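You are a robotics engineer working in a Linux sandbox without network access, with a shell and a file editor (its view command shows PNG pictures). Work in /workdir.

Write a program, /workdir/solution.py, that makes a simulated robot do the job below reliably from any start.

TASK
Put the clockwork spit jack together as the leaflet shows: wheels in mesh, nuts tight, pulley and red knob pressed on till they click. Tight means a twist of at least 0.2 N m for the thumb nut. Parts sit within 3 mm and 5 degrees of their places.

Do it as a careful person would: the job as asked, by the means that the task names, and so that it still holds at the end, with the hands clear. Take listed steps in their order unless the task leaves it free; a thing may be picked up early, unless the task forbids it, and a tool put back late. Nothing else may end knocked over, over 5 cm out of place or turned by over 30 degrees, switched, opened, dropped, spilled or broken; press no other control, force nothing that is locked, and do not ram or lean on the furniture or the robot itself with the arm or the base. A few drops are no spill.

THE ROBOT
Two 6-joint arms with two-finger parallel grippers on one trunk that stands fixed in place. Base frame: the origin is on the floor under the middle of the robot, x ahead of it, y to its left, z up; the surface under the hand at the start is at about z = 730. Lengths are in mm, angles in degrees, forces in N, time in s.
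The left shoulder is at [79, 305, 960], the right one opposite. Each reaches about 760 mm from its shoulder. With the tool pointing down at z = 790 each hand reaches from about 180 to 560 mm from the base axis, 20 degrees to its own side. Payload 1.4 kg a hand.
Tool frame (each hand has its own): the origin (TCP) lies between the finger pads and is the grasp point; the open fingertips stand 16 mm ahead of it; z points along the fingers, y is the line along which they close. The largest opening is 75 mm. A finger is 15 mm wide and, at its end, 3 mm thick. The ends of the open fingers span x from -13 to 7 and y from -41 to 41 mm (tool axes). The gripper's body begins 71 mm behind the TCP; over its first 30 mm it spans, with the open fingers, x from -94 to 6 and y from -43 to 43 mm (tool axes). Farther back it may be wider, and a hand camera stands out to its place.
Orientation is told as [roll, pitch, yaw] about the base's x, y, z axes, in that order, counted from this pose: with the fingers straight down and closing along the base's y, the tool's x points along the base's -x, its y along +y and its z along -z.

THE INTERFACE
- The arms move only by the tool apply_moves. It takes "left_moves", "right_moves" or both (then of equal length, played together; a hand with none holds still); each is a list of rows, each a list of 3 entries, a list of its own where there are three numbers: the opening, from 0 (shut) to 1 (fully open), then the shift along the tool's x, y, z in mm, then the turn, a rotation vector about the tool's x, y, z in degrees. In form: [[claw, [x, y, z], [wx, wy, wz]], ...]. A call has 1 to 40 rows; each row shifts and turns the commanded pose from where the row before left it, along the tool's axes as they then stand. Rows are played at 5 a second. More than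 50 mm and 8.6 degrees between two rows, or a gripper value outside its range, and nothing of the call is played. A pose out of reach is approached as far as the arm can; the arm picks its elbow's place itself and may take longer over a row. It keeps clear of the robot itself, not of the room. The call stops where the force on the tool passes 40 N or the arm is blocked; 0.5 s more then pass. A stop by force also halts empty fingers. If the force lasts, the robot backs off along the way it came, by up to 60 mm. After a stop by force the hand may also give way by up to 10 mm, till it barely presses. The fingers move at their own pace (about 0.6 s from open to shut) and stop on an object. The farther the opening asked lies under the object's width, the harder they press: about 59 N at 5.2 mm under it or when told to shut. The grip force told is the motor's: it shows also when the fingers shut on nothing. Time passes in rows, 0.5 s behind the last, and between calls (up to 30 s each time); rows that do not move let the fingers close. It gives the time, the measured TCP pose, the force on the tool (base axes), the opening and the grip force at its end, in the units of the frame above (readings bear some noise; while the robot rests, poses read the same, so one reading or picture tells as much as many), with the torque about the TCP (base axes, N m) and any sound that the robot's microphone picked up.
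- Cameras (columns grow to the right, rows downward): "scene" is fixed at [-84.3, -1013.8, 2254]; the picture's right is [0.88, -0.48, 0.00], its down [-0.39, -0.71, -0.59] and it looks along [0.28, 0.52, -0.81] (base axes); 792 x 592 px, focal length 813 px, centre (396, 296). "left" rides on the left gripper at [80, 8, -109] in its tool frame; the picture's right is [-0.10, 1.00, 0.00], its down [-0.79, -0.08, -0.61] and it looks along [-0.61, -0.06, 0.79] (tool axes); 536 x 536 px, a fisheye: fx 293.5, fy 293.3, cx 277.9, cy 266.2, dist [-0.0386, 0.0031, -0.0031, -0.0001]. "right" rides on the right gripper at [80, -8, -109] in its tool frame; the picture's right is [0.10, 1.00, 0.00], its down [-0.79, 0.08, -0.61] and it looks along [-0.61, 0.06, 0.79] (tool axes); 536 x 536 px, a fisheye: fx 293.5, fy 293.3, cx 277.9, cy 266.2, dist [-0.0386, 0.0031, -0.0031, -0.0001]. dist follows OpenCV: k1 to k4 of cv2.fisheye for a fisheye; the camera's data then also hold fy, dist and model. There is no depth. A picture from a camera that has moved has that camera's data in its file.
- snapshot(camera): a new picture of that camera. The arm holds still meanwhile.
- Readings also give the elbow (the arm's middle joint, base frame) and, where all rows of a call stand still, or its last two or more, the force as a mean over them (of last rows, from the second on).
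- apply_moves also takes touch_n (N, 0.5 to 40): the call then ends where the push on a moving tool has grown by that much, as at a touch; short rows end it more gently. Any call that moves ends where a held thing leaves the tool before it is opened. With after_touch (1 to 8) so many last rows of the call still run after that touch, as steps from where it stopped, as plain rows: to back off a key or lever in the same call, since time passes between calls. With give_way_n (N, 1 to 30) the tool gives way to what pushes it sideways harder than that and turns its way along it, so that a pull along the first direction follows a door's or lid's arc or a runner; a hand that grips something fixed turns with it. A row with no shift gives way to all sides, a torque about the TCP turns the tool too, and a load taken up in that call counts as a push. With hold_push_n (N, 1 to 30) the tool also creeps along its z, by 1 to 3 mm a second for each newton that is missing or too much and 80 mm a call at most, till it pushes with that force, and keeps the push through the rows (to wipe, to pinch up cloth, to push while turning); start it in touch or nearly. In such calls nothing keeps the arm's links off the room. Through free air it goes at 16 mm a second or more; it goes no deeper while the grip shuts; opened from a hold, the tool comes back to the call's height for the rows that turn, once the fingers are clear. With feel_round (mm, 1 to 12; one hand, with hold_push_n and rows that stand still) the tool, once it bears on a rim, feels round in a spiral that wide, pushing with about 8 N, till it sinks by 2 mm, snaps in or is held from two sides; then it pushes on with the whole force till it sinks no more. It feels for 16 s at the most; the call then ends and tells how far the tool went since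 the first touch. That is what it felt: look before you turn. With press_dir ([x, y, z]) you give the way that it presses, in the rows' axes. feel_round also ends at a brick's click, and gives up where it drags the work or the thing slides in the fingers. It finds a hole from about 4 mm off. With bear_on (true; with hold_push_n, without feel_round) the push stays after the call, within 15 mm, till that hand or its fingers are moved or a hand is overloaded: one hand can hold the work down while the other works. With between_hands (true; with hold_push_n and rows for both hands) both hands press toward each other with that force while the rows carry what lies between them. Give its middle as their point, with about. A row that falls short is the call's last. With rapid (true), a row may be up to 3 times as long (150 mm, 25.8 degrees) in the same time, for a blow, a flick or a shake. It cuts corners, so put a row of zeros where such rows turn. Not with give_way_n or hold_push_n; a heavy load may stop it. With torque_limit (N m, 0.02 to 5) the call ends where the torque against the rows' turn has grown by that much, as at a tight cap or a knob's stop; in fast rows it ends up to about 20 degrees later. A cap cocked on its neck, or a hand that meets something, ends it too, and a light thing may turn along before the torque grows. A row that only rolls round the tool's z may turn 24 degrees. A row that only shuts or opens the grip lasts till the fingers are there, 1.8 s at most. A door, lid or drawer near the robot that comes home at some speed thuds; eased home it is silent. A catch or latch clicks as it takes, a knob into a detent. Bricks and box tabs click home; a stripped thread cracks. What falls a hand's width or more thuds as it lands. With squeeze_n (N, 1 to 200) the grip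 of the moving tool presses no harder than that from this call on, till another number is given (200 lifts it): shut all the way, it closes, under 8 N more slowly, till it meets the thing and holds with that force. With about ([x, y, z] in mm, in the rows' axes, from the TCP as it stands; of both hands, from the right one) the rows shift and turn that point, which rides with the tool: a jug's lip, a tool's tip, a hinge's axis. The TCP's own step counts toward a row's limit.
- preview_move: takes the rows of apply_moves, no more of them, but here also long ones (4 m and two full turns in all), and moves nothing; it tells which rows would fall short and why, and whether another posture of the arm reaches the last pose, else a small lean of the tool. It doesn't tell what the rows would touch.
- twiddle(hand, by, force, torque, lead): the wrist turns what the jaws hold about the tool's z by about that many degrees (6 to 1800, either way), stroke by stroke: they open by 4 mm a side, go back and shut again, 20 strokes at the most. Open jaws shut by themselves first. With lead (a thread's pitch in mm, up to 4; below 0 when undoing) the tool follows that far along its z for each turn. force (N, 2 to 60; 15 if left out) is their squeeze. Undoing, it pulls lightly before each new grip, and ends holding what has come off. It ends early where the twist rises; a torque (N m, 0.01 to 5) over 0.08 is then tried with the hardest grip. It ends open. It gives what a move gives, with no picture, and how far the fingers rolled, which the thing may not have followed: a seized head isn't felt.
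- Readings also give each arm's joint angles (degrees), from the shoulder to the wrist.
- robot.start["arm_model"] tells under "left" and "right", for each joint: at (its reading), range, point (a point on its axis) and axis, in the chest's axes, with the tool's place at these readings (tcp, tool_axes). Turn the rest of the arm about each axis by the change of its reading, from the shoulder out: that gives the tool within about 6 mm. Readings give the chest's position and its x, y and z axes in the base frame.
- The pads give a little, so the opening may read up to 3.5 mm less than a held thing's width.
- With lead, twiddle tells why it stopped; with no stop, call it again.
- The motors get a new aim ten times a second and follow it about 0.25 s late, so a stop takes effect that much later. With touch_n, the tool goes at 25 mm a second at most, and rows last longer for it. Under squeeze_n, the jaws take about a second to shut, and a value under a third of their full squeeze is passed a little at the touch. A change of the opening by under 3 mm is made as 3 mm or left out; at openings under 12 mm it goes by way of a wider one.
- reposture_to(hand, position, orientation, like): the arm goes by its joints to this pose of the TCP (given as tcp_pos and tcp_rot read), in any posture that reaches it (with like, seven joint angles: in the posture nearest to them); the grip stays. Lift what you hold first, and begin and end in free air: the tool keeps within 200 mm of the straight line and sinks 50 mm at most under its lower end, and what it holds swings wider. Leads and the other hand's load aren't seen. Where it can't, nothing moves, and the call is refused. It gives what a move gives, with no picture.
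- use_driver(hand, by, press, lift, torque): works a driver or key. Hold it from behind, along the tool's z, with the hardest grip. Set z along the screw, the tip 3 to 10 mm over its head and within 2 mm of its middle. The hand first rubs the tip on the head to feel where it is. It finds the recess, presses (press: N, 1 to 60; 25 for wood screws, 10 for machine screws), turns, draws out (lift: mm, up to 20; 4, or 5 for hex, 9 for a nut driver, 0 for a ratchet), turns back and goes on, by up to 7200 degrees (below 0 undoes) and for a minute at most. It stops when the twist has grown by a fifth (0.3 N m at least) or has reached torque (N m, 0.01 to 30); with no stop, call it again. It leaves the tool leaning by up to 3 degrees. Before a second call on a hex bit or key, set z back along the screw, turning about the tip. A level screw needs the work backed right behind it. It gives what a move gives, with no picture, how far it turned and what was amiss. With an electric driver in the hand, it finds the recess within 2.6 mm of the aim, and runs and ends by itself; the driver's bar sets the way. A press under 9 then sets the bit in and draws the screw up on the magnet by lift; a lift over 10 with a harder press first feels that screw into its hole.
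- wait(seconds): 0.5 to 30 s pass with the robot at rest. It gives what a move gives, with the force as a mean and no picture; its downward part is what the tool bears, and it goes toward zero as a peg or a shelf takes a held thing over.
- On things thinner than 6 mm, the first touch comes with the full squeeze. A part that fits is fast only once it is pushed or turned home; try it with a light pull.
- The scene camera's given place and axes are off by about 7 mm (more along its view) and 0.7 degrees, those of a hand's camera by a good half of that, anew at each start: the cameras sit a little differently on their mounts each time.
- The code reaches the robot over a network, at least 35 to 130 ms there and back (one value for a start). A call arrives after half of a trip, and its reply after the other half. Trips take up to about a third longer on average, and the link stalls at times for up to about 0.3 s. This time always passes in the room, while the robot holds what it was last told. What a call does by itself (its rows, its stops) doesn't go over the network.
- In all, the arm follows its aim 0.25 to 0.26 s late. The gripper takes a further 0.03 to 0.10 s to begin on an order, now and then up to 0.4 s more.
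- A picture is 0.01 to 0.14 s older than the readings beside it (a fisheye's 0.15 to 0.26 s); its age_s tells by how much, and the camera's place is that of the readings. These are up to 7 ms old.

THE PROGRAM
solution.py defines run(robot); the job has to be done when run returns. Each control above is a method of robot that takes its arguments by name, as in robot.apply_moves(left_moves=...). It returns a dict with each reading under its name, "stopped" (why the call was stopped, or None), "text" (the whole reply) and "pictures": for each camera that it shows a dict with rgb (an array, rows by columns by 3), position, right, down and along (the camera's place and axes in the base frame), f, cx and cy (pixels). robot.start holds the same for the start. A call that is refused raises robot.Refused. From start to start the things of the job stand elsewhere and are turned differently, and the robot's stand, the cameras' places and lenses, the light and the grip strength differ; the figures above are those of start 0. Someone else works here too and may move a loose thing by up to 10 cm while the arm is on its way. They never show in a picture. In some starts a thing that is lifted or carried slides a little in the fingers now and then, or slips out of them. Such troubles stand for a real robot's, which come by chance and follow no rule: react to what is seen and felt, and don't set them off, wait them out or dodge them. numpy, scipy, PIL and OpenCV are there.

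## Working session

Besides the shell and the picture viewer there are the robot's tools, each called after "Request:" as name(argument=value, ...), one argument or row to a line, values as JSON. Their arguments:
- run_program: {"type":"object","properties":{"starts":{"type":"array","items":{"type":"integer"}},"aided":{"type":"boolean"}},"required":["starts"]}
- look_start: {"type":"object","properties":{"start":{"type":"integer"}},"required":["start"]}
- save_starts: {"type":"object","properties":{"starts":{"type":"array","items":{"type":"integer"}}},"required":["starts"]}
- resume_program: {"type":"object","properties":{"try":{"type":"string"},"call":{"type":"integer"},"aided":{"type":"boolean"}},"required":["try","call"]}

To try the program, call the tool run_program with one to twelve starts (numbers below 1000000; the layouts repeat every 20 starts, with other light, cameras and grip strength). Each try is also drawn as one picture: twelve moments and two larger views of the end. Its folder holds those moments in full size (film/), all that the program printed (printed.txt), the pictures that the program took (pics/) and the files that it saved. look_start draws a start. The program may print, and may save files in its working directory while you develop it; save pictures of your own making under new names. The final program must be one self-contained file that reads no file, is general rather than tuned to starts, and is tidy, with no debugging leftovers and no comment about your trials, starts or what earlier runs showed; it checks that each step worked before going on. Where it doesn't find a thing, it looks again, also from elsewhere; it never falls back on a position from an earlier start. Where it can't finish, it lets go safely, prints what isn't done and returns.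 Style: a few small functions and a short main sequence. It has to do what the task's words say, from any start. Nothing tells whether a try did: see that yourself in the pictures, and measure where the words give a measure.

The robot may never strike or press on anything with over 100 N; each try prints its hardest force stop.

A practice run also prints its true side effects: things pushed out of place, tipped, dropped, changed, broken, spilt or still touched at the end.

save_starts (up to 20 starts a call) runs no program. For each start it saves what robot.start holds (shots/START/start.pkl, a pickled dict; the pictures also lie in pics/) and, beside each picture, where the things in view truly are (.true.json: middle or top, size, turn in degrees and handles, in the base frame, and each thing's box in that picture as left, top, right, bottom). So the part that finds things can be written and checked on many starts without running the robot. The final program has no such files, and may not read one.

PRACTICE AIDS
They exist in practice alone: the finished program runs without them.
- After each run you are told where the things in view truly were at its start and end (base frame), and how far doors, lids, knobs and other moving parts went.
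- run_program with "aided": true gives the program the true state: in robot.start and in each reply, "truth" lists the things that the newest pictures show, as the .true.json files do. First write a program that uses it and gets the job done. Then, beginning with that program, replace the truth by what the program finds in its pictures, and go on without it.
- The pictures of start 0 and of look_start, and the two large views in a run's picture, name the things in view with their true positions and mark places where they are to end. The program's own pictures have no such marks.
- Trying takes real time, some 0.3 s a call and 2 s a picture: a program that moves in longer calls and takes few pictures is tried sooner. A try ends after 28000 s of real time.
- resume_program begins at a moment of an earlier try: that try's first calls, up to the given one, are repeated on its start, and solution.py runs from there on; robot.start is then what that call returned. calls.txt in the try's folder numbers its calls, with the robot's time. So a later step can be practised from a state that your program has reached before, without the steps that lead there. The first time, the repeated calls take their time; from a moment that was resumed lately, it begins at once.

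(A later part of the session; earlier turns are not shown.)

View /workdir/v/m.png

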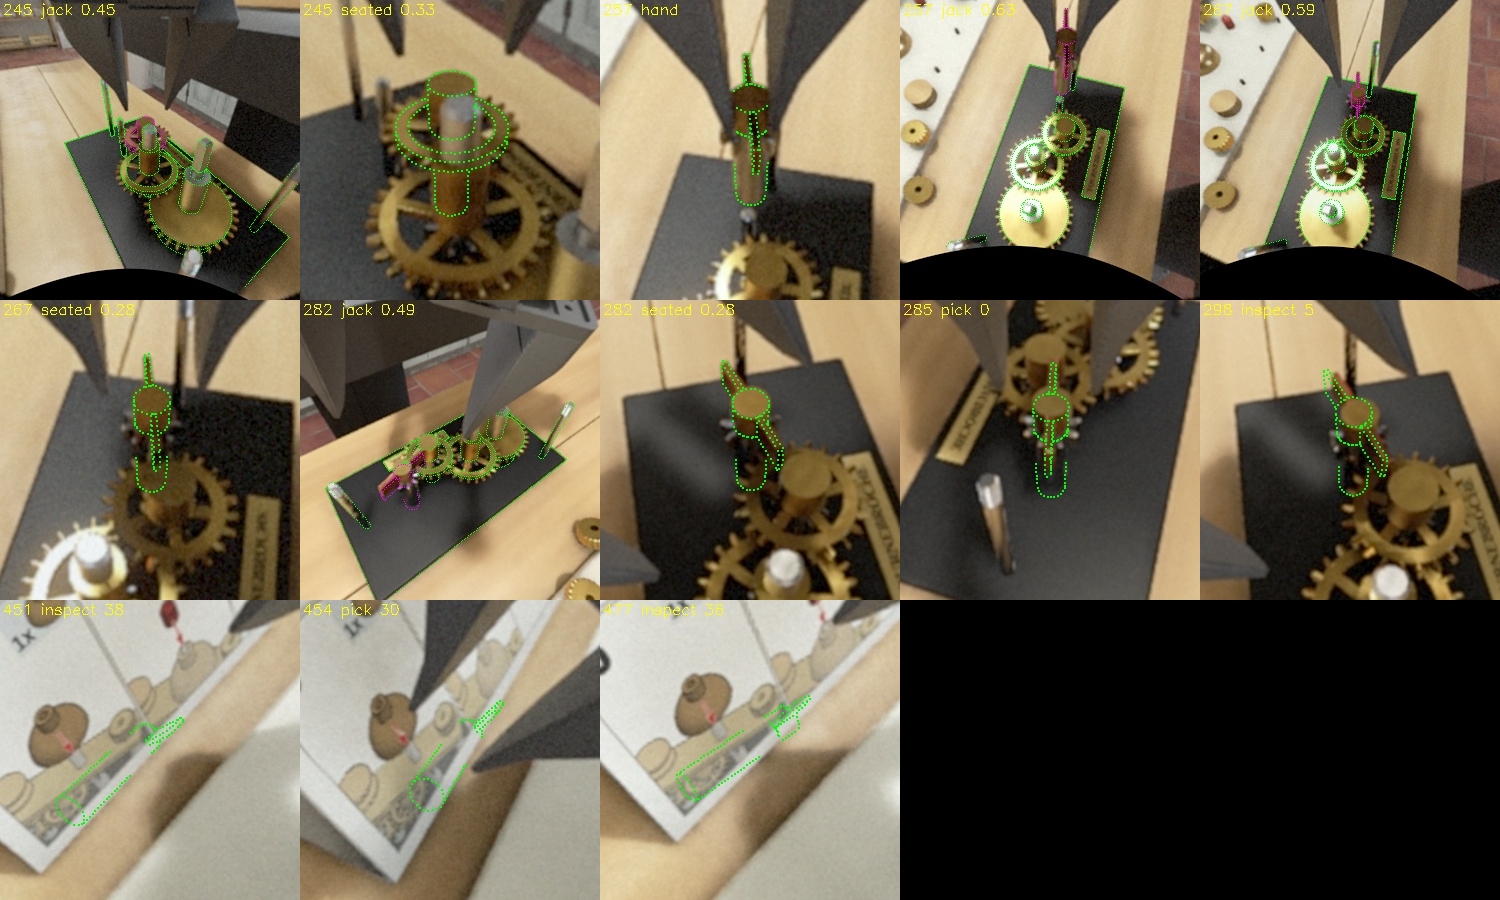

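```bash
cd /workdir && cat src/57_find.py src/60_bench.py
```

```text
# ---------------------------------------------------------------- telling the parts apart

# For each stuff, the mean of its tints against the mat's, and their spread.
TINTS = np.array([[(0.01, 0.66, -0.94, 1.8), (0.04, 0.17, 0.42, 0.7)], [(0.03, 0.04, -0.56, 2.1), (0.03, 0.10, 0.35, 0.6)],
                  [(0.05, 0.06, -1.70, 2.0), (0.08, 0.14, 0.37, 0.7)], [(-0.04, -0.19, -1.5, 1.3), (0.03, 0.06, 0.45, 0.7)],
                  [(0.48, 0.47, -1.28, 2.1), (0.10, 0.15, 0.30, 0.6)], [(0.11, 0.46, -0.99, 2.2), (0.04, 0.14, 0.42, 0.7)],
                  [(0.10, 0.44, -0.49, 1.4), (0.03, 0.06, 0.29, 0.6)], [(0.85, 0.06, -1.11, 2.4), (0.22, 0.09, 0.39, 0.6)],
                  [(0.00, 0.01, -0.10, 0.8), (0.02, 0.04, 0.25, 0.35)], [(0.11, 0.32, -0.42, 0.85), (0.04, 0.05, 0.24, 0.35)]], np.float32)
HALF, SHIFT = 50, 8    # the maps' half width in cells, and how many cells a match may shift
FACE_AREA = 8.0        # square millimetres of face that count like one millimetre of edge


def white_of(views, mat):
    """The mat's tints in the pictures of one camera."""
    points = carry(mat.T, [[x, y, 0] for x in range(-110, 111, 20) for y in range(-430, 431, 20)])
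    tints = np.concatenate([sample(view.tints(), view.project(points)[None])[0][view.sees(points)] for view in views])
    return np.median(tints, 0) * np.float32([1, 1, 1, 0])


@lru_cache(40)
def stuffs_in(view):
    """For every other pixel, how much speaks for each stuff, from -1 to 1; last, how likely it isn't mat or table."""
    tints = (view.tints() - view.arm.white)[::2, ::2]
    odds = np.dstack([1 / np.prod((1 + ((tints - mean) / spread) ** 2 / 5) ** 3 * spread, 2) for mean, spread in TINTS])
    odds /= odds.sum(2, keepdims=True)
    parts = odds[..., :MAT].sum(2)
    odds[..., STEEL] += 0.06 * odds[..., [WOOD, BEECH, BRONZE]].sum(2)    # it may mirror the table
    clues = np.dstack([np.clip(np.log(odds[..., :MAT] + 1e-6) / 2.5 + 1, -1, 1), parts])
    return (100 * clues).astype(np.int8)


def pick_out(image, pixels):
    column, row = np.clip(pixels.round().astype(int), 0, len(image) - 1).transpose(-1, *range(pixels.ndim - 1))
    return image[row, column]


def clutter(views, grid, bodies):
    """How surely something besides the bodies stands on each point of a level grid."""
    points = grid[:, :, None] + np.outer([-6, 6, 20, 34, 44], UP)
    pixels, votes, voters = np.indices((268, 268)).T.reshape(-1, 2) * 2.0, 0, 0
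    for view in views:
        free = view.sees(view.eye + 900 * view.rays(pixels), bodies[1:]).reshape(268, 268).astype(np.uint8)
        column, row = (view.trace(*bodies[0], spacing=1.5)[1] / 2).round().astype(int).T
        free[row, column] = 0
        at = view.project(points) / 2
        weight = pick_out(cv2.erode(free, np.ones((5, 5))), at) * np.clip((400 - np.linalg.norm(points - view.eye, axis=-1)) / 100, 0, 1)
        votes, voters = votes + weight * pick_out(stuffs_in(view)[..., -1], at) / 100, voters + weight
    share = cv2.GaussianBlur(votes, (0, 0), 1.2) / (cv2.GaussianBlur(voters, (0, 0), 1.2) + 0.5)
    return cv2.GaussianBlur(np.maximum(share.max(2), 1.3 * share.mean(2)), (0, 0), 1)


def directions(step):
    """Unit vectors all round, about so many degrees apart."""
    tilts = np.linspace(0, 180, 2 * round(90 / step) + 1)
    return np.array([turn(UP, azimuth) @ turn([0, 1, 0], tilt)[:, 2] for tilt in tilts
                     for azimuth in np.linspace(0, 360, int(360 / step * np.sin(np.radians(tilt))) + 1, endpoint=False)])


SIGHTS = directions(14)


@cache
def attitudes(kind):
    """The axes that a part may have, closely enough for a first match."""
    period = 30 if kind is ratchet else 360 // len(kind.spins)
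    standing = [turn(UP, yaw) for yaw in range(0, period, 5 if period > 10 else 10)]
    ways = [way for way in directions(8 if kind.shape.radius > 22 else 12)[1:] if kind.weight < 3 and (kind.flip is None or way[2] > -0.1)]
    return np.array(standing + [swing(UP, way) @ turn(UP, yaw) for way in ways for yaw in range(0, period, 20 if period > 30 else 10)], np.float32)


@cache
def looks(kind):
    """From each of the SIGHTS: points on the part's edges and their directions, points on its faces and their stuffs, and what each counts."""
    shape, found = kind.shape, []
    for way in SIGHTS:
        eye, step = shape.middle + 300 * way, shape.radius / 12
        points, along = shape.outline(np.eye(4), eye, step)
        shown = shape.cast(np.eye(4), eye, unit(points - eye))[0] > np.linalg.norm(points - eye, axis=1) - 0.8
        rays = unit(shape.middle + (np.indices((25, 25, 1)).T.reshape(-1, 3) - [12, 12, 0]) @ swing(UP, way).T * step - eye)
        depth, stuff = shape.cast(np.eye(4), eye, rays)
        edge, face = (np.flatnonzero(ok)[np.linspace(0, ok.sum() - 1, count).astype(int)] for ok, count in ((shown, 56), (stuff >= 0, 28)))
        found.append((np.vstack([points[edge], eye + rays[face] * depth[face, None]]), along[edge], stuff[face],
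                      [shown.sum() * step / 56, (stuff >= 0).sum() * step ** 2 / 28 / FACE_AREA]))
    return [np.array(column, np.float32) for column in zip(*found)]


class Evidence:
    """What speaks in a view for edges in eight directions and for each stuff, on a level plane round a centre."""

    def __init__(self, view, centre, blockers, cell=1.6):
        self.eye, self.centre, self.cell = view.eye.astype(np.float32), centre, cell
        picture, grid = top_view(view, centre[:2] - (HALF + 0.25) * cell, centre[:2] + (HALF - 0.5) * cell, centre[2], cell / 2)
        slopes, grid, angles = slopes_of(picture), grid[::2, ::2] + [cell / 4, cell / 4, 0], np.arange(8) * np.pi / 4
        across = np.maximum(2 * slopes @ np.float32([np.cos(angles), -np.sin(angles)]) - np.linalg.norm(slopes, axis=2, keepdims=True), 0)
        edges = cv2.resize(cv2.GaussianBlur(across / (across + 3.5 ** 2), (0, 0), 0.9), grid.shape[:2], interpolation=cv2.INTER_AREA)
        edges = 2 * (edges - 0.7 * cv2.GaussianBlur(edges, (0, 0), 2.5)) - 0.2
        maps, depth = np.dstack([60 * edges, 0.6 * pick_out(stuffs_in(view), view.project(grid) / 2)[..., :MAT]]), 1.2
        if any(shape.cast(T, centre, -UP[None])[0][0] < np.inf for shape, T in blockers):    # on top of them, what they don't explain counts
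            maps, depth = np.where(self.explained(view, grid, blockers), np.minimum(maps, 0), maps), 0.97
        maps *= view.sees((view.eye + depth * (grid - view.eye)).reshape(-1, 3), blockers).reshape(*grid.shape[:2], 1)
        self.windows = sliding_window_view(maps.transpose(2, 0, 1).astype(np.int8, order="C"), (2 * SHIFT + 1,) * 2, (1, 2))

    def explained(self, view, grid, bodies):
        """Which edges and stuffs the bodies themselves put on the maps."""
        depths, stuffs = np.array([shape.cast(T, view.eye, unit(grid - view.eye).reshape(-1, 3)) for shape, T in bodies]).transpose(1, 0, 2)
        stuff = np.take_along_axis(stuffs, depths.argmin(0)[None], 0).reshape(*grid.shape[:2], 1)
        known = np.dstack([np.zeros((*grid.shape[:2], 8)), stuff == np.arange(MAT)])
        for shape, T in bodies:
            points, along = shape.outline(T, view.eye, self.cell / 2)
            cells, ways = (column[view.sees(points, bodies)] for column in self.place(points, along))
            known[cells[:, :1] + SHIFT, cells[:, 1:] + SHIFT, (ways[:, None] + [-1, 0, 1]) % 8] = 1
        return cv2.dilate(known, np.ones((3, 3))) > 0

    def place(self, points, along):
        """The windows in which points show, and the ways in which edges run that go along these directions at the first of them."""
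        rays = points - self.eye
        slant = rays[..., :2] / (rays[..., 2:] + 1e-6)
        cells = (self.eye[:2] + slant * (self.centre[2] - self.eye[2]) - self.centre[:2]) / self.cell + (HALF - SHIFT + 0.5)
        along = along[..., :2] - slant[..., :along.shape[-2], :] * along[..., 2:]
        return np.clip(cells, 0, 2 * (HALF - SHIFT) - 1).astype(int), (np.round(np.arctan2(along[..., 1], along[..., 0]) * 8 / np.pi) % 8).astype(int)

    def support(self, kind, poses):
        """For each pose and each level shift of it, how many millimetres of edge, or their worth in faces, bear it out."""
        poses = poses.astype(np.float32)
        sights = (np.einsum("nji,nj->ni", poses[:, :3, :3], self.eye - poses[:, :3, 3]) - kind.shape.middle) @ SIGHTS.T
        points, along, stuff, worth = (column[sights.argmax(1)] for column in looks(kind))
        cells, ways = self.place(carry_all(poses, points), along @ poses[:, :3, :3].transpose(0, 2, 1))
        parts = np.split(self.windows[np.c_[ways, 8 + stuff.astype(int)], cells[..., 0], cells[..., 1]], [ways.shape[1]], 1)
        return sum(part.sum(1, dtype=np.int16) * (worth[:, k, None, None] / 60) for k, part in enumerate(parts))


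def cell_for(kind):
    return max(1.6, kind.shape.radius / 32)


def matches(kind, R, floors, clues):
    """The best few poses of a part that has one of the axes R and rests on one of the floors, with their support by the clues."""
    poses = np.tile(np.eye(4, dtype=np.float32), (len(floors), len(R), 1, 1))
    poses[..., :3, :3], poses[..., :2, 3] = R, clues[0].centre[:2] - (R @ kind.shape.middle)[:, :2]
    poses[..., 2, 3] = np.subtract.outer(floors, (R[:, 2] @ kind.shape.corners.T).min(1))
    poses, scores = poses.reshape(-1, 4, 4), 0
    for k, clue in enumerate(clues):
        scores = scores + np.concatenate([clue.support(kind, part) for part in np.array_split(poses, len(poses) // 300 + 1)])
        best = np.argsort(-scores.max((1, 2)))[:max(30, len(poses) // (4 if k else 1))]
        poses, scores = poses[best], scores[best]
    shifts = np.transpose(np.unravel_index(scores.reshape(len(poses), -1).argmax(1), scores.shape[1:])) - SHIFT
    poses[:, :2, 3] += shifts * clues[0].cell
    return poses.astype(float), scores.max((1, 2)) / len(clues)


def recognise(kind, R, centre, floors, views, blockers):
    """How much speaks for a part near the centre, and its likeliest pose; R are the axes to begin from."""
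    clues, guesses, best = [Evidence(view, centre, blockers, cell_for(kind)) for view in views], [], (0.0, None)
    for T in matches(kind, R, floors, clues)[0][:150]:
        if all((np.array(kind.apart(T, other)) > (3, 20)).any() or upright(T, 1) != upright(other, 1) for other in guesses):
            guesses.append(T)
    for guess in guesses[:5] + [T for T in guesses[5:] if upright(T, 1)][:1]:
        tilt = 0.3 if abs(guess[2, 2]) > 0.9998 else 8 if len(views) > 1 else 2
        T, share, _ = fit(kind.shape, guess, views, np.array([3, 3, 0.7 + tilt / 10, tilt, tilt, 8]), (3, 2, 1.5, 1, 1, 1), blockers)
        borne = np.mean([clue.support(kind, T[None])[0, SHIFT, SHIFT] for clue in clues])
        usual = 1.15 if upright(guess, 1) else 1 if T[2, 2] > -0.3 or kind.flip is not None else 0.9
        best = max(best, (share * borne * usual, kind.nearest(T, guess)), key=lambda b: b[0])
    return best


def best_views(views, point, count=6):
    """The views that show a point nearest and from the most sides."""
    around = point + 22 * np.vstack([np.eye(3), -np.eye(3)])
    merits = {view: view.sees(around).mean() ** 2 / np.linalg.norm(view.eye - point) ** 2 for view in views}
    chosen = []
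    while len(chosen) < count and max(merits.values(), default=0) > 450 ** -2:
        chosen.append(max(merits, key=merits.get))
        merits = {view: merit * min(1, 0.5 + angle_between(view.eye - point, chosen[-1].eye - point) / 60) for view, merit in merits.items() if view not in chosen}
    return chosen
# ---------------------------------------------------------------- what stands where, and ways round it

STRIDE = np.array([0.22, 0.22, 0.2, 0.16, 0.14, 0.13])    # rows for each degree of a joint
SAFE_HEIGHT = 822    # over any loose part
GAPS = np.array([14, 10, 7])    # by how much the fingers may open wider than a part


class Thing:
    def __init__(self, shape, T, kind=None):
        self.shape, self.T, self.kind, self.seat, self.sure = shape, T, kind, None, False
        self.clicked, self.origin = False, None    # origin is where it last lay off the jack

    @property
    def middle(self):
        return carry(self.T, self.shape.middle)

    @property
    def body(self):
        return self.shape, self.T


class Relief:
    """The height of whatever stands on each square millimetre of the table, also as if all things were fatter."""
    FAT, LOW, SIZE = np.array([0, 1, 2, 3, 5, 8, 12, 20], np.float32), np.array([150, -800]), np.array([750, 1600])

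    def __init__(self, things):
        top = np.full(self.SIZE, TABLE_TOP, np.float32)
        for thing in things:
            points = carry(thing.T, thing.shape.skin(1.0 if thing.shape.radius < 200 else 2.0))
            np.maximum.at(top.reshape(-1), self.cells(points), points[:, 2])
        top, self.tops = cv2.morphologyEx(top, cv2.MORPH_CLOSE, np.ones((5, 5))), []
        for grown in range(int(self.FAT[-1]) + 1):
            self.tops += [top.reshape(-1)] * (grown in self.FAT)
            top = cv2.dilate(top, cv2.getStructuringElement(cv2.MORPH_RECT if grown % 5 in (1, 3) else cv2.MORPH_CROSS, (3, 3)))

    def cells(self, points):
        i, j = (np.clip(points[..., k] - (self.LOW[k] - 0.5), 0, self.SIZE[k] - 1).astype(np.int32) for k in (0, 1))
        return i * self.SIZE[1] + j

    def room(self, poses, points):
        """How far the points keep off everything, at each of the poses."""
        rooms = []
        for part in np.array_split(poses.astype(np.float32), len(poses) // 200 + 1):
            placed = carry_all(part, points.astype(np.float32))
            cells = self.cells(placed)
            rooms.append(np.max([np.minimum((placed[..., 2] - top[cells]).min(1), fat) for top, fat in zip(self.tops, self.FAT)], 0))
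        return np.concatenate(rooms)

    def hand_room(self, poses, opening, load=None):
        """The same for a hand with its load, which is a shape and its pose in the tool's axes."""
        tips, rest = hand_points(round(opening))
        if load:
            tips = np.vstack([tips, carry(load[1], load[0].skin(4.0))])
        return np.minimum(self.room(poses, tips), self.room(poses, rest) - 5)

    def opening_at(self, tool, width):
        """How wide to open the fingers round a part so as to leave them most room."""
        return max(np.minimum(width + GAPS, 75), key=lambda opening: self.hand_room(tool[None], opening)[0] + opening / 8)

    def way_in(self, tool, opening):
        """The pose beside a grasp at which the open fingers come down with most room."""
        along = unit(tool[:3, 1] * [1, 1, 0])
        offsets = np.array([a * np.cross(UP, along) + b * along for a, b in product((0, -4, 4), (0, -2, 2))])
        rooms = self.hand_room(np.array([pose(offset + 4 * UP) @ tool for offset in offsets]), opening)
        return pose(offsets[np.argmax(np.minimum(rooms, 5) - np.linalg.norm(offsets, axis=1) / 3)]) @ tool

    def rise(self, shape, T):
        """How far a thing at this pose has to go up to hang clear of everything."""
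        points = carry(T, shape.skin(2.0))
        return max(20, (self.tops[2][self.cells(points)] - points[:, 2]).max() + 8)


@cache
def hand_points(opening):
    """Close-set points on the fingers' ends, and wide-set ones on the rest of the hand."""
    backs = [np.linspace([-26, side * (opening / 2 + 4), -12.6], [-92, side * (opening / 2 + 12), -62], 10) for side in (1, -1)]
    fine, coarse = fingers(opening).skin(3.5), np.vstack([fingers(opening).skin(9.0), WRIST.skin(16.0), *backs])
    return fine[fine[:, 2] > -14], coarse[(coarse[:, 2] < -14) & (coarse[:, 2] > -200)]


def footing(T, point):
    """How far a point lies outside the frame's plate, with the frame at T."""
    return np.linalg.norm(np.maximum(np.abs(carry(inverse(T), point)[:2]) - FRAME.corners.max(0)[:2], 0))


def eased(arm, T, drawn=1):
    """T, or where the arm can't reach it the nearest pose that leans outward and, unless told not to, is drawn in."""
    outward = unit((T[:3, 3] - arm.base) * [1, 1, 0])
    tries = np.array([nudged(T, np.r_[-k * drawn * outward, np.cross(outward, UP) * k / 2]) for k in range(0, 80, 4)])
    return tries[np.argmax(arm.ease(tries) > 1)]


class Bench:
    """The robot's picture of the table."""

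    def __init__(self, robot):
        self.arms = [Arm(robot, "left"), Arm(robot, "right")]
        self.mat, self.frame = Thing(MAT_SHAPE, pose([490, 0, MAT_TOP])), Thing(FRAME, None, frame)
        self.things, self.known = [Thing(UNSEEN, pose())], (None, None)
        self.lost, self.in_vain = {}, 0    # where a part of each kind went missing, and how many searches have failed

    @property
    def seated(self):
        return [thing for thing in self.things if thing.seat]

    @property
    def loose(self):
        return [thing for thing in self.things if not thing.seat and thing is not self.frame]

    @property
    def missing(self):
        """The kinds of which not all parts have been found."""
        needed, found = [seat.kind for seat in SEATS], [thing.kind for thing in self.things]
        return [kind for kind in dict.fromkeys(needed) if found.count(kind) < needed.count(kind)]

    def bodies_near(self, point, without=None, reach=110):
        return [t.body for t in self.things if t is not without and np.linalg.norm(t.middle - point) < reach + t.shape.radius]

    def floors(self, point):
        """The heights of what a part may rest on there."""
        if footing(self.frame.T, point) == 0:
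            relief, around = self.relief(), point + list(product(range(-12, 13, 4), range(-12, 13, 4), [0]))
            tops, counts = np.unique(np.round(relief.tops[0][relief.cells(around)] / 5) * 5, return_counts=True)
            return list(tops[np.argsort(-counts)[:4]])
        outside = (np.abs(carry(inverse(self.mat.T), point)[:2]) - MAT_SHAPE.corners.max(0)[:2]).max()
        return [MAT_TOP] * int(outside < 20) + [TABLE_TOP] * int(outside > -30)

    def jack(self, without=None):
        """The frame and what sits on it, as one shape."""
        return Shape(*[thing.shape.placed(inverse(self.frame.T) @ thing.T) for thing in [self.frame, *self.seated] if thing is not without])

    def move_jack(self, T):
        shift = T @ inverse(self.frame.T)
        for thing in [self.frame, *self.seated]:
            thing.T = shift @ thing.T

    def relief(self, without=None):
        things = [self.mat, Thing(LEAFLET, self.mat.T), Thing(PLATFORM, pose())] + [t for t in self.things if t is not without]
        mark = b"".join(t.T.tobytes() for t in things)
        if self.known[0] != mark:
            self.known = mark, Relief(things)
        return self.known[1]

    def route(self, arm, goal, opening):
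        """A free path of joint angles to the goal: straight if it is near, else over the top."""
        relief, ends = self.relief(), np.array([arm.tool(), goal])
        outline = np.vstack([fingers(75).corners, *([carry(arm.held, arm.thing.shape.corners)] if arm.thing else [])])
        safe, tight = SAFE_HEIGHT * (np.linalg.norm(gap(*ends)[:2]) > 50), relief.hand_room(ends, opening, arm.load) - 1.0
        perch, best = pose(arm.base + [330, 0, 40], leaning(0, 25)), (-np.inf, None)
        stride = STRIDE * (1 + (arm.thing.kind.weight / 12 if arm.thing else 0))
        for between, height in product(([], [perch]), (safe, 840, 870, 900, 930, 970)):
            try:
                over = [eased(arm, raised(T, max(0, height - carry(T, outline)[:, 2].min()))) for T in ends]
                stops = [arm.joints, *arm.line(over[0], start=ends[0])][:1 if over[0][2, 3] < ends[0, 2, 3] + 1 else None]
                stops += [arm.solve(T) for T in between + over[1:]] + (arm.line(goal, start=over[1]) if over[1][2, 3] > goal[2, 3] + 1 else [])
            except Stuck:
                continue
            path = [q for a, b in zip(stops, stops[1:]) for q in np.linspace(a, b, int(np.abs(b - a) @ stride) + 2)[1:]]
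            poses = np.array([arm.tool(q) for a, b in zip(stops[:1] + path, path) for q in ((2 * a + b) / 3, (a + 2 * b) / 3, b)])
            aside = np.linalg.norm((poses[:, None] - ends)[:, :, :2] * [40, 40, 40, 1], axis=(2, 3))
            room = relief.hand_room(poses, opening, arm.load)
            spare = (room - np.minimum((tight + 0.3 * aside).min(1), 14)).min()    # only near its ends may the way be as tight as they are
            if spare >= 0:
                return path
            if room.min() >= min(*tight, 2):
                best = max(best, (spare, path), key=lambda pair: pair[0])
        say('route', tight, round(best[0], 1))
        if best[1] is None:
            raise Stuck("there is no free way for the hand")
        return best[1]

    def travel(self, arm, goal, opening=None):
        arm.bias = 0.3 * arm.bias
        arm.anchor()
        for rise in 0, 30, 60:
            if rise:
                say('TROUBLE travel', gap(arm.tool(), goal))
                arm.relax()
                arm.move(eased(arm, raised(arm.tool(), rise)), 10)
            path = self.route(arm, goal, max(arm.width, opening or 0))
            if arm.thing is self.frame:    # in one call, since a stretched arm that pauses under this load counts as blocked
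                path = path[::-(len(path) // 33 + 1)][::-1]
            arm.follow(path + path[-1:] * 3, None if opening is None else opening / 75, free=True)
            if np.linalg.norm(gap(arm.tool(), goal) * [1, 1, 1, 3, 3, 3]) < 25:
                return
        raise Stuck("the arm doesn't get to its place")

    def park(self, arm):
        """Takes a hand out of the other's way, if it isn't there."""
        side = np.sign(arm.base[1])
        goal = pose([300, side * 470, 930], leaning(side * 20, 10))
        if np.linalg.norm(gap(arm.tool(), goal)) > 30:
            self.travel(arm, goal)

    def go(self, arm, goal, opening=None):
        """Takes a hand to the goal through free air."""
        self.park(self.arms[arm is self.arms[0]])
        self.travel(arm, goal, opening)

    def look_at(self, arm, target, offset, roll=0):
        """A list with a picture of the target, taken as near as can be to the place that lies off it by offset; empty if there is none."""
        inward, poses, costs = unit((arm.base - target) * [1, 1, 0]), [], []
        for pull, rise, twist, aside in product(range(0, 161, 40), (0, 40, 80), range(-120, 121, 30), (5, 20, 35)):
            eye = target + offset + pull * inward + rise * UP
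            R = leaning(heading(-inward) + twist, 0)
            R = swing(R @ turn([0, 1, 0], aside - 36)[:, 2], unit(target - eye)) @ R
            poses.append(pose(eye - R @ arm.lens[:3, 3], R))
            costs.append(pull + 1.5 * rise + abs(aside - 20) + abs(twist - roll) / 3)
        poses, ease = np.array(poses), arm.ease(np.array(poses))
        order = [k for k in np.argsort(costs + 400 / np.maximum(ease, 1)) if ease[k] > 6][:60]
        for T in poses[order][self.relief().hand_room(poses[order], 75) > 11][:5] if order else []:
            with suppress(Stuck):
                self.go(arm, T, opening=75)
                return [arm.look()]
        return []
```

```bash
cd /workdir && cat src/25_models.py src/27_kinds.py; cat ck.py
```

```text
TABLE_TOP, MAT_TOP = 730.0, 742.0
TABLE_HALF = np.array([355, 590])    # how far the table goes from the mat's middle
PLATE = 13.0    # height of the frame's plate top over its feet
STUDS = [(-88.0, 40.0), (-88.0, -40.0), (90.0, 0.0)]
ARBOR, PINS = (-52.9, 0.0), [(-12.8, 9.0), (18.3, -6.9), (46.9, 5.0)]

FRAME = Shape(rounded(block(-107.1, 107.3, -57.4, 57.2, 7.6, 12.4, BLACK)), block(-25.3, 49.6, -51.8, -38.3, 12.4, 12.7, BRASS),
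              *[lathe([2.7, 12.4, 2.7, 84.5, 1.3, 86.2], STEEL, at, sides=12) for at in STUDS],
              *[lathe([3, 12.4, 3, 57.7, 1.6, 60.1], STEEL, at, sides=12) for at in PINS],
              lathe([4, 12.4, 4, 74.5], STEEL, ARBOR, sides=12), block(ARBOR[0] - 3, ARBOR[0] + 3, -3, 3, 74.5, 94.4, STEEL))
PEGS = [(-97.7, -267.1, 6), (-97.7, -208.5, 6), (-97.7, -151, 6), (-29.4, -321.6, 9.5), (-96.7, 159.7, 7), (-96.7, 217.7, 7), (-96.7, 279.9, 13),
        (-96.7, 335.4, 13), (-96.7, 390.5, 13), (-34.5, 418.6, 13), (-29.4, 354.7, 13), (-24.4, 272.2, 13), (-4.4, 180, 13)]
BLOCKS = (40.6, -324.3, 12)    # where the bridge lies on its two blocks
MAT_SHAPE = Shape(rounded(block(-124.2, 124.2, -440, 440, -10, -0.2, MAT)), *[unseen(block(12, 70, y - 6, y + 6, 0, 12, PEG)) for y in (-393, -236)],
                  *[rounded(lathe([2.5, 0, 2.5, height - 1, 1.5, height], PEG, (x, y), sides=8)) for x, y, height in PEGS])
LEAFLET = Shape(stack([[[x, y, z] for x, y in [(front, -500), (300, -500), (300, 500), (front, 500)]] for front, z in ((160, 0), (250, 300))], MAT))
UNSEEN = Shape(block(250, 700, -700, 700, TABLE_TOP, 840, MAT))    # the room that things may take before they are found
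PLATFORM = Shape(block(140, 164, -440, 440, 800, 895, BLACK))    # the front of the robot's own
DECK = PLATE + 56 + 4.9    # height of the bridge's top
PAWL_PIN, BELL_POST = (-80.1, -8.1), (44.5, 0.0)
ON_EDGE = turn([1, 0, 0], 90)


def wheel(inner, root, tip, low, high):
    return [lathe([root, low, root, high], BRASS, sides=28), hole(inner, high), unseen(lathe([tip, low + 1, tip, high - 1], BRASS, solid=False))]


def saw(tip, root, height):
    outline = [radius * turn(UP, 30 * k + lead)[:, 0] for k in range(12) for radius, lead in ((root, -1), (tip, 0))]
    return stack([np.add(outline, z * UP) for z in (0, height)], BLUE, solid=False)


BARREL = Shape(lathe([26.3, 0, 26.3, 18], BLACK, sides=28), lathe([29.4, 18, 29.4, 23.5], BRASS, sides=28), lathe([8, 23.5, 8, 55], STEEL),
               hole(4, 55), unseen(lathe([34, 19, 34, 23], BRASS, solid=False)))
LARGE_WHEEL = Shape(lathe([6.3, 0, 6.3, 27], STEEL), unseen(lathe([10.5, 18, 10.5, 24], STEEL)), *wheel(19, 23.3, 28, 27, 31),
                    lathe([7.8, 31, 7.8, 55], BRASS), lathe([4.9, 55, 4.9, 69, 3.6, 71], STEEL))
SMALL_WHEEL = Shape(lathe([6.3, 0, 6.3, 34], STEEL), unseen(lathe([10.5, 26, 10.5, 32], STEEL)), *wheel(15, 19.3, 24, 34, 38),
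                    lathe([7.8, 38, 7.8, 55], BRASS))
FLY = Shape(lathe([6.2, 0, 6.2, 43], STEEL), unseen(lathe([10.5, 33, 10.5, 40], STEEL)), lathe([6.2, 43, 6.2, 55], BRASS),
            block(6.2, 21.2, -0.9, 0.9, 43, 55, COPPER), block(-21.2, -6.2, -0.9, 0.9, 43, 55, COPPER))
PILLAR = Shape(lathe([7.9, 0, 7.9, 5, 6.3, 7, 6.3, 14, 7.6, 28, 6.3, 42, 6.3, 49, 7.9, 51, 7.9, 56], STEEL), hole(3.3, 56), hole(3.3, 0, facing=-1))
BRIDGE = Shape(block(-102, -72.1, -51.8, 51.8, 0, 4.9, BRASS), block(-72.1, 104.3, -18.4, 18.9, 0, 4.9, BRASS),
               *[hole(3.5, 4.9, at) for at in STUDS], hole(4.5, 4.9, ARBOR), hole(5.9, 4.9, PINS[0]),
               lathe([2.5, 4.9, 2.5, 16.5, 1.3, 18], STEEL, PAWL_PIN, sides=12), lathe([4.8, 4.9, 4.8, 26.2], STEEL, BELL_POST, sides=12),
               lathe([2.9, 26.2, 2.9, 43.5, 1.5, 45.2], STEEL, BELL_POST, sides=12))
NUT = Shape(lathe([7.4, 0, 7.4, 4], BRASS), lathe([12.6, 4, 12.6, 15], BRASS), hole(3, 15), hole(3.8, 0, facing=-1))
RATCHET = Shape(saw(15.8, 13.2, 9), unseen(lathe([13, 0, 13, 9], BLUE)), hole(3.7, 9, sides=4), hole(3.7, 0, facing=-1, sides=4))
PAWL = Shape(lathe([6, 0, 6, 9], STEEL), slab([(4, -4), (22.3, -1.5), (22.3, 1.5), (4, 4)], 0, 9, STEEL), hole(2.9, 9), hole(2.9, 0, facing=-1))
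KEY = Shape(lathe([6.2, 0, 6.2, 20, 4, 24], BLACK), *[ring(9, 2.3, pose([x, 0, 31.2], ON_EDGE), BLACK) for x in (-11.1, 11.1)])
PULLEY = Shape(lathe([15.1, 0, 15.1, 1.2, 10.5, 6.5, 15.1, 11.8, 15.1, 13], BEECH, sides=24), hole(5, 0, facing=-1))
BELL = Shape(lathe([24.7, 0, 24.2, 5, 22.7, 10, 19, 15, 12.5, 18.5, 7.9, 19.6], BRONZE, sides=28), lathe([7.9, 19.6, 7.9, 30.4], BRONZE), hole(3.1, 30.4))
KNOB = Shape(lathe([6.6, 0, 6.6, 12, 4.4, 14.8, 1.8, 15.7], RED), hole(3, 0, facing=-1))

# A finger from root to tip: height along the tool's z, far and near side (x), inner and outer face (y).
FINGER_RINGS = [(-63.7, -75, 8.5, 5.0, 23.6), (-51.2, -54.5, 9.2, 1.8, 21.7), (-12.6, -26, 8.0, 0.4, 6.7), (9, -8, 7.5, 0, 3.3),
                (16, -2.8, 6.8, 0, 2.5)]
PALM = Shape(block(-100, 12, -66, 66, -130, -61, FINGER))
WRIST = Shape(block(-96, 9, -62, 62, -105, -61, FINGER), lathe([45, -260, 45, -105], FINGER, (-44, 0), sides=8),
              block(0, 70, -20, 20, -150, -115, FINGER), block(62, 106, -28, 28, -140, -95, FINGER))


@cache
def fingers(opening, margin=0.0):
    """Both fingers in the tool's axes, thicker by a margin on all sides."""
    return Shape(*[stack([[[x, side * (opening / 2 + y), z + margin * (z > 0)]
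                           for x, y in [(far - margin, inner - margin), (near + margin, inner - margin),
                                        (near + margin, outer + margin), (far - margin, outer + margin)][::side]]
                          for z, far, near, inner, outer in FINGER_RINGS], FINGER) for side in (1, -1)])
# ---------------------------------------------------------------- the parts, and how they can be held

Grasp = namedtuple("Grasp", "T width flaw")    # the tool's pose in the part's axes, the width held, and what speaks against it
Hold = namedtuple("Hold", "low high width floor azimuths at flaw", defaults=(0, [0], (0, 0), 0))    # an upright band that the pads may take
PAD_POINTS = np.array([[2.0, 0, 13.5], [2, 0, 11], [0, 0, 7], [-1, 0, 2]])
FINGERS_DOWN = np.diag([-1.0, 1.0, -1.0])
ROUND = range(0, 360, 10)


def leaning(azimuth, pitch):
    """The tool's axes with the fingers pointing so far off straight down, toward the azimuth."""
    return turn(UP, azimuth) @ turn([0, 1, 0], -pitch) @ FINGERS_DOWN


class Kind:
    """A sort of part. Spins are the turns about its axis that change nothing, and flip is such a turn end for end."""

    def __init__(self, name, shape, weight, holds, spins=ROUND, flip=None, lean=0):
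        self.name, self.shape, self.weight, self.holds, self.flip = name, shape, weight, holds, flip
        self.lean = lean    # degrees off upright from which it still drops on its foot
        self.spins = np.array([pose(R=turn(UP, angle)) for angle in spins])
        self.twins = self.spins if flip is None else np.concatenate([self.spins, flip @ self.spins])

    def nearest(self, T, like):
        """T at the spin and flip that come nearest to another pose."""
        T = T if self.flip is None or T[:3, 2] @ like[:3, 2] > 0 else T @ self.flip
        M = inverse(T) @ like
        angle, period = np.degrees(np.arctan2(M[1, 0] - M[0, 1], M[0, 0] + M[1, 1])), 360 / len(self.spins)
        return T @ pose(R=turn(UP, angle if len(self.spins) == len(ROUND) else round(angle / period) * period))

    def apart(self, A, B):
        """How far two poses lie apart, in millimetres and degrees."""
        A = self.nearest(A, B)
        return np.linalg.norm(carry(A, self.shape.middle) - carry(B, self.shape.middle)), np.linalg.norm(gap(A, B)[3:])

    @cached_property
    def grasps(self):
        found, tip = [], fingers(0).corners[fingers(0).corners[:, 2] > 0]
        skin = self.shape.skin(2.5 if self.weight < 3 else 5.0)
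        for (rank, hold), pitch, pad in product(enumerate(self.holds), range(-140, 141, 10) if self.weight < 3 else range(-20, 61, 10), PAD_POINTS):
            R, middle = leaning(0, pitch), (hold.low + hold.high) / 2
            clear = max(middle, hold.floor + 2 - ((tip - pad) @ R[2]).min())    # a height at which the fingertips keep off the floor
            for height in {clear, middle} if abs(pitch) > 40 and clear > middle + 2 else {clear}:
                line = pad + np.outer(np.arange(hold.low, hold.high, 0.5) - height, R[2])
                contact = 0.5 * (fingers(0).distance(line + [0, 1, 0]) < 0).sum()
                for azimuth in hold.azimuths if contact >= 4 else []:
                    T = pose([*hold.at, height], leaning(azimuth, pitch)) @ pose(-pad)
                    points = carry(inverse(T), skin)
                    if fingers(round(hold.width) + 5).distance(points).min() > 1 and WRIST.distance(points).min() > 5:
                        found.append(Grasp(T, hold.width, hold.flaw + 0.3 * rank + 6 / contact + pad[2] / 20 + 1.5 * (pad[2] > 12)))
        return found


OVER = turn([1, 0, 0], 180)
frame = Kind("frame", FRAME, 12.3, [Hold(28, 58, 6, 22, ROUND[::2], PINS[0])], [0])
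barrel = Kind("spring barrel", BARREL, 2.0, [Hold(34, 55, 16, 26)], lean=15)
large_wheel = Kind("large wheel", LARGE_WHEEL, 1.0, [Hold(37, 55, 15.6, 33), Hold(55, 69, 9.8, 55)])
small_wheel = Kind("small wheel", SMALL_WHEEL, 0.7, [Hold(38, 55, 15.6, 39), Hold(8, 24, 12.6)])
fly = Kind("fly", FLY, 0.5, [Hold(43, 55, 12.4, 43.5, (0, 180)), Hold(43, 55, 42.4, 0, (90, 270)), Hold(8, 30, 12.4, 0, ROUND[::2])], (0, 180))
pillar = Kind("pillar", PILLAR, 0.5, [Hold(28, 56, 15.6), Hold(49, 56, 15.8), Hold(22, 34, 15.2)], flip=pose([0, 0, 56], OVER))
bridge = Kind("bridge", BRIDGE, 3.0, [Hold(0, 4.9, 37.3, -12, (0, 180), (-22, 0.2)), Hold(4.9, 26.2, 9.6, 5, (80, 90, 100, 260, 270, 280), BELL_POST, 3)], [0])
nut = Kind("thumb nut", NUT, 0.4, [Hold(4, 15, 25.2, 1)], lean=15)
ratchet = Kind("ratchet", RATCHET, 0.3, [Hold(0, 9, 31.6, 0, (0, 30, 60))], range(0, 360, 90), lean=30)
pawl = Kind("pawl", PAWL, 0.1, [Hold(0, 9, 12, 0, (0, 180, 20, 200, -20, 160, 40, 220)), Hold(0, 9, 28.3, 0, (90, 270), (8.1, 0), 2)], [0], lean=15)
key = Kind("key", KEY, 0.3, [Hold(25, 38, 4.6, 25, (0, 180)), Hold(0, 20, 12.4, 0, (0, 90, 180, 270)), Hold(26, 36, 44.8, 0, (90, 270))], (0, 180))
pulley = Kind("pulley", PULLEY, 0.1, [Hold(0, 13, 30.2)], lean=30)
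bell = Kind("bell", BELL, 0.8, [Hold(19.6, 30.4, 15.8, 19.5), Hold(0, 8, 49)], lean=30)
knob = Kind("red knob", KNOB, 0.05, [Hold(0, 12, 13.2)], lean=15)

# A part's place in the frame's axes. Lead is how far it goes down from its peg's tip, sink how much of that it goes unforced,
# and catch how far off the tip it still slips over it.
Seat = namedtuple("Seat", "kind at height lead sink catch yaws", defaults=[7, 1.7, (0,)])
SEATS = [Seat(barrel, ARBOR, PLATE, 81.5), Seat(large_wheel, PINS[0], PLATE, 46), Seat(small_wheel, PINS[1], PLATE, 46),
         Seat(fly, PINS[2], PLATE, 46, yaws=range(0, 180, 15)), *[Seat(pillar, at, PLATE, 72.2) for at in STUDS],
         Seat(bridge, (0, 0), DECK - 4.9, 25), *[Seat(nut, at, DECK, 11.3, 5) for at in STUDS],
         Seat(ratchet, ARBOR, DECK, 21, catch=1.0), Seat(pawl, PAWL_PIN, DECK, 13, yaws=(-25,)), Seat(key, ARBOR, DECK + 9, 12, catch=0.8),
         Seat(pulley, PINS[0], DECK + 1.5, 8.5, 6.5), Seat(bell, BELL_POST, DECK + 4, 19), Seat(knob, BELL_POST, DECK + 34, 5.8, 4.5)]
from dev import *
import types,io
say=lambda *a:print('##',*a); snap=lambda *a:None
import dev; dev.say=say; dev.snap=snap
class Upk(pickle.Unpickler):
    def persistent_load(s,k): return SEATS[k[1]] if isinstance(k,tuple) else None if k=='LOG' else getattr(dev,k)
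def ck(run,name):
    B=Upk(open(glob.glob(f'/workdir/runs/{run}*')[0]+f'/{name}.pk','rb')).load()[1]
    for a in B.arms: a.wish=None; a.shunned=[]
    return B
def picmap(run):
    d=sorted(glob.glob(f'/workdir/runs/{run}*'))[0]
    ns=[int(l.split()[0]) for l in open(d+'/calls.txt') if 'snapshot' in l]; fs=sorted(glob.glob(d+'/pics/*.png'),key=lambda f:int(os.path.basename(f).split('_')[0]))[3:]
    return dict(zip(ns[::-1],fs[::-1]))
def pic(B,run,n):
    """view number n (LOG.n after the snapshot) of a run, placed by the arm model"""
    f=picmap(run)[n]; d=json.load(open(f[:-3]+'json')); d['rgb']=cv2.imread(f)[...,::-1].copy()
    arm=B.arms[f.endswith('right.png')]; v=View(d); T=TRUNK@v.told@inverse(arm.lens); q=arm.joints_for(T[None])[0]
    here,J=arm.rates(q); q=q+np.linalg.solve(J.T@J+.01*np.eye(6),J.T@gap(T,here))
    w=([75]+[float(l.split(' w ')[1].split()[0]) for l in open(os.path.dirname(f)+'/../log.txt') if ' w ' in l and '##' not in l and int(l[1:l.index(']')])<=n and l.split()[1]==arm.side[0]])[-1]
    v.n=n; return arm.own(v,q,w)
def pics(B,run,a,b): return [pic(B,run,n) for n in sorted(picmap(run)) if a<=n<=b]
def ck_before(run,n):
    d=glob.glob(f'/workdir/runs/{run}')[0]; name=None
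    for l in open(d+'/log.txt'):
        if '=====' in l and int(l[1:l.index(']')])<=n and 'finished' not in l: name=l.split()[3]
    return ck(run+'/..'[:0],name)
def ck(run,name):
    B=Upk(open((glob.glob(f'/workdir/runs/{run}')+glob.glob(f'/workdir/runs/{run}*'))[0]+f'/{name}.pk','rb')).load()[1]
    for a in B.arms: a.wish=None; a.shunned=[]
    return B
```

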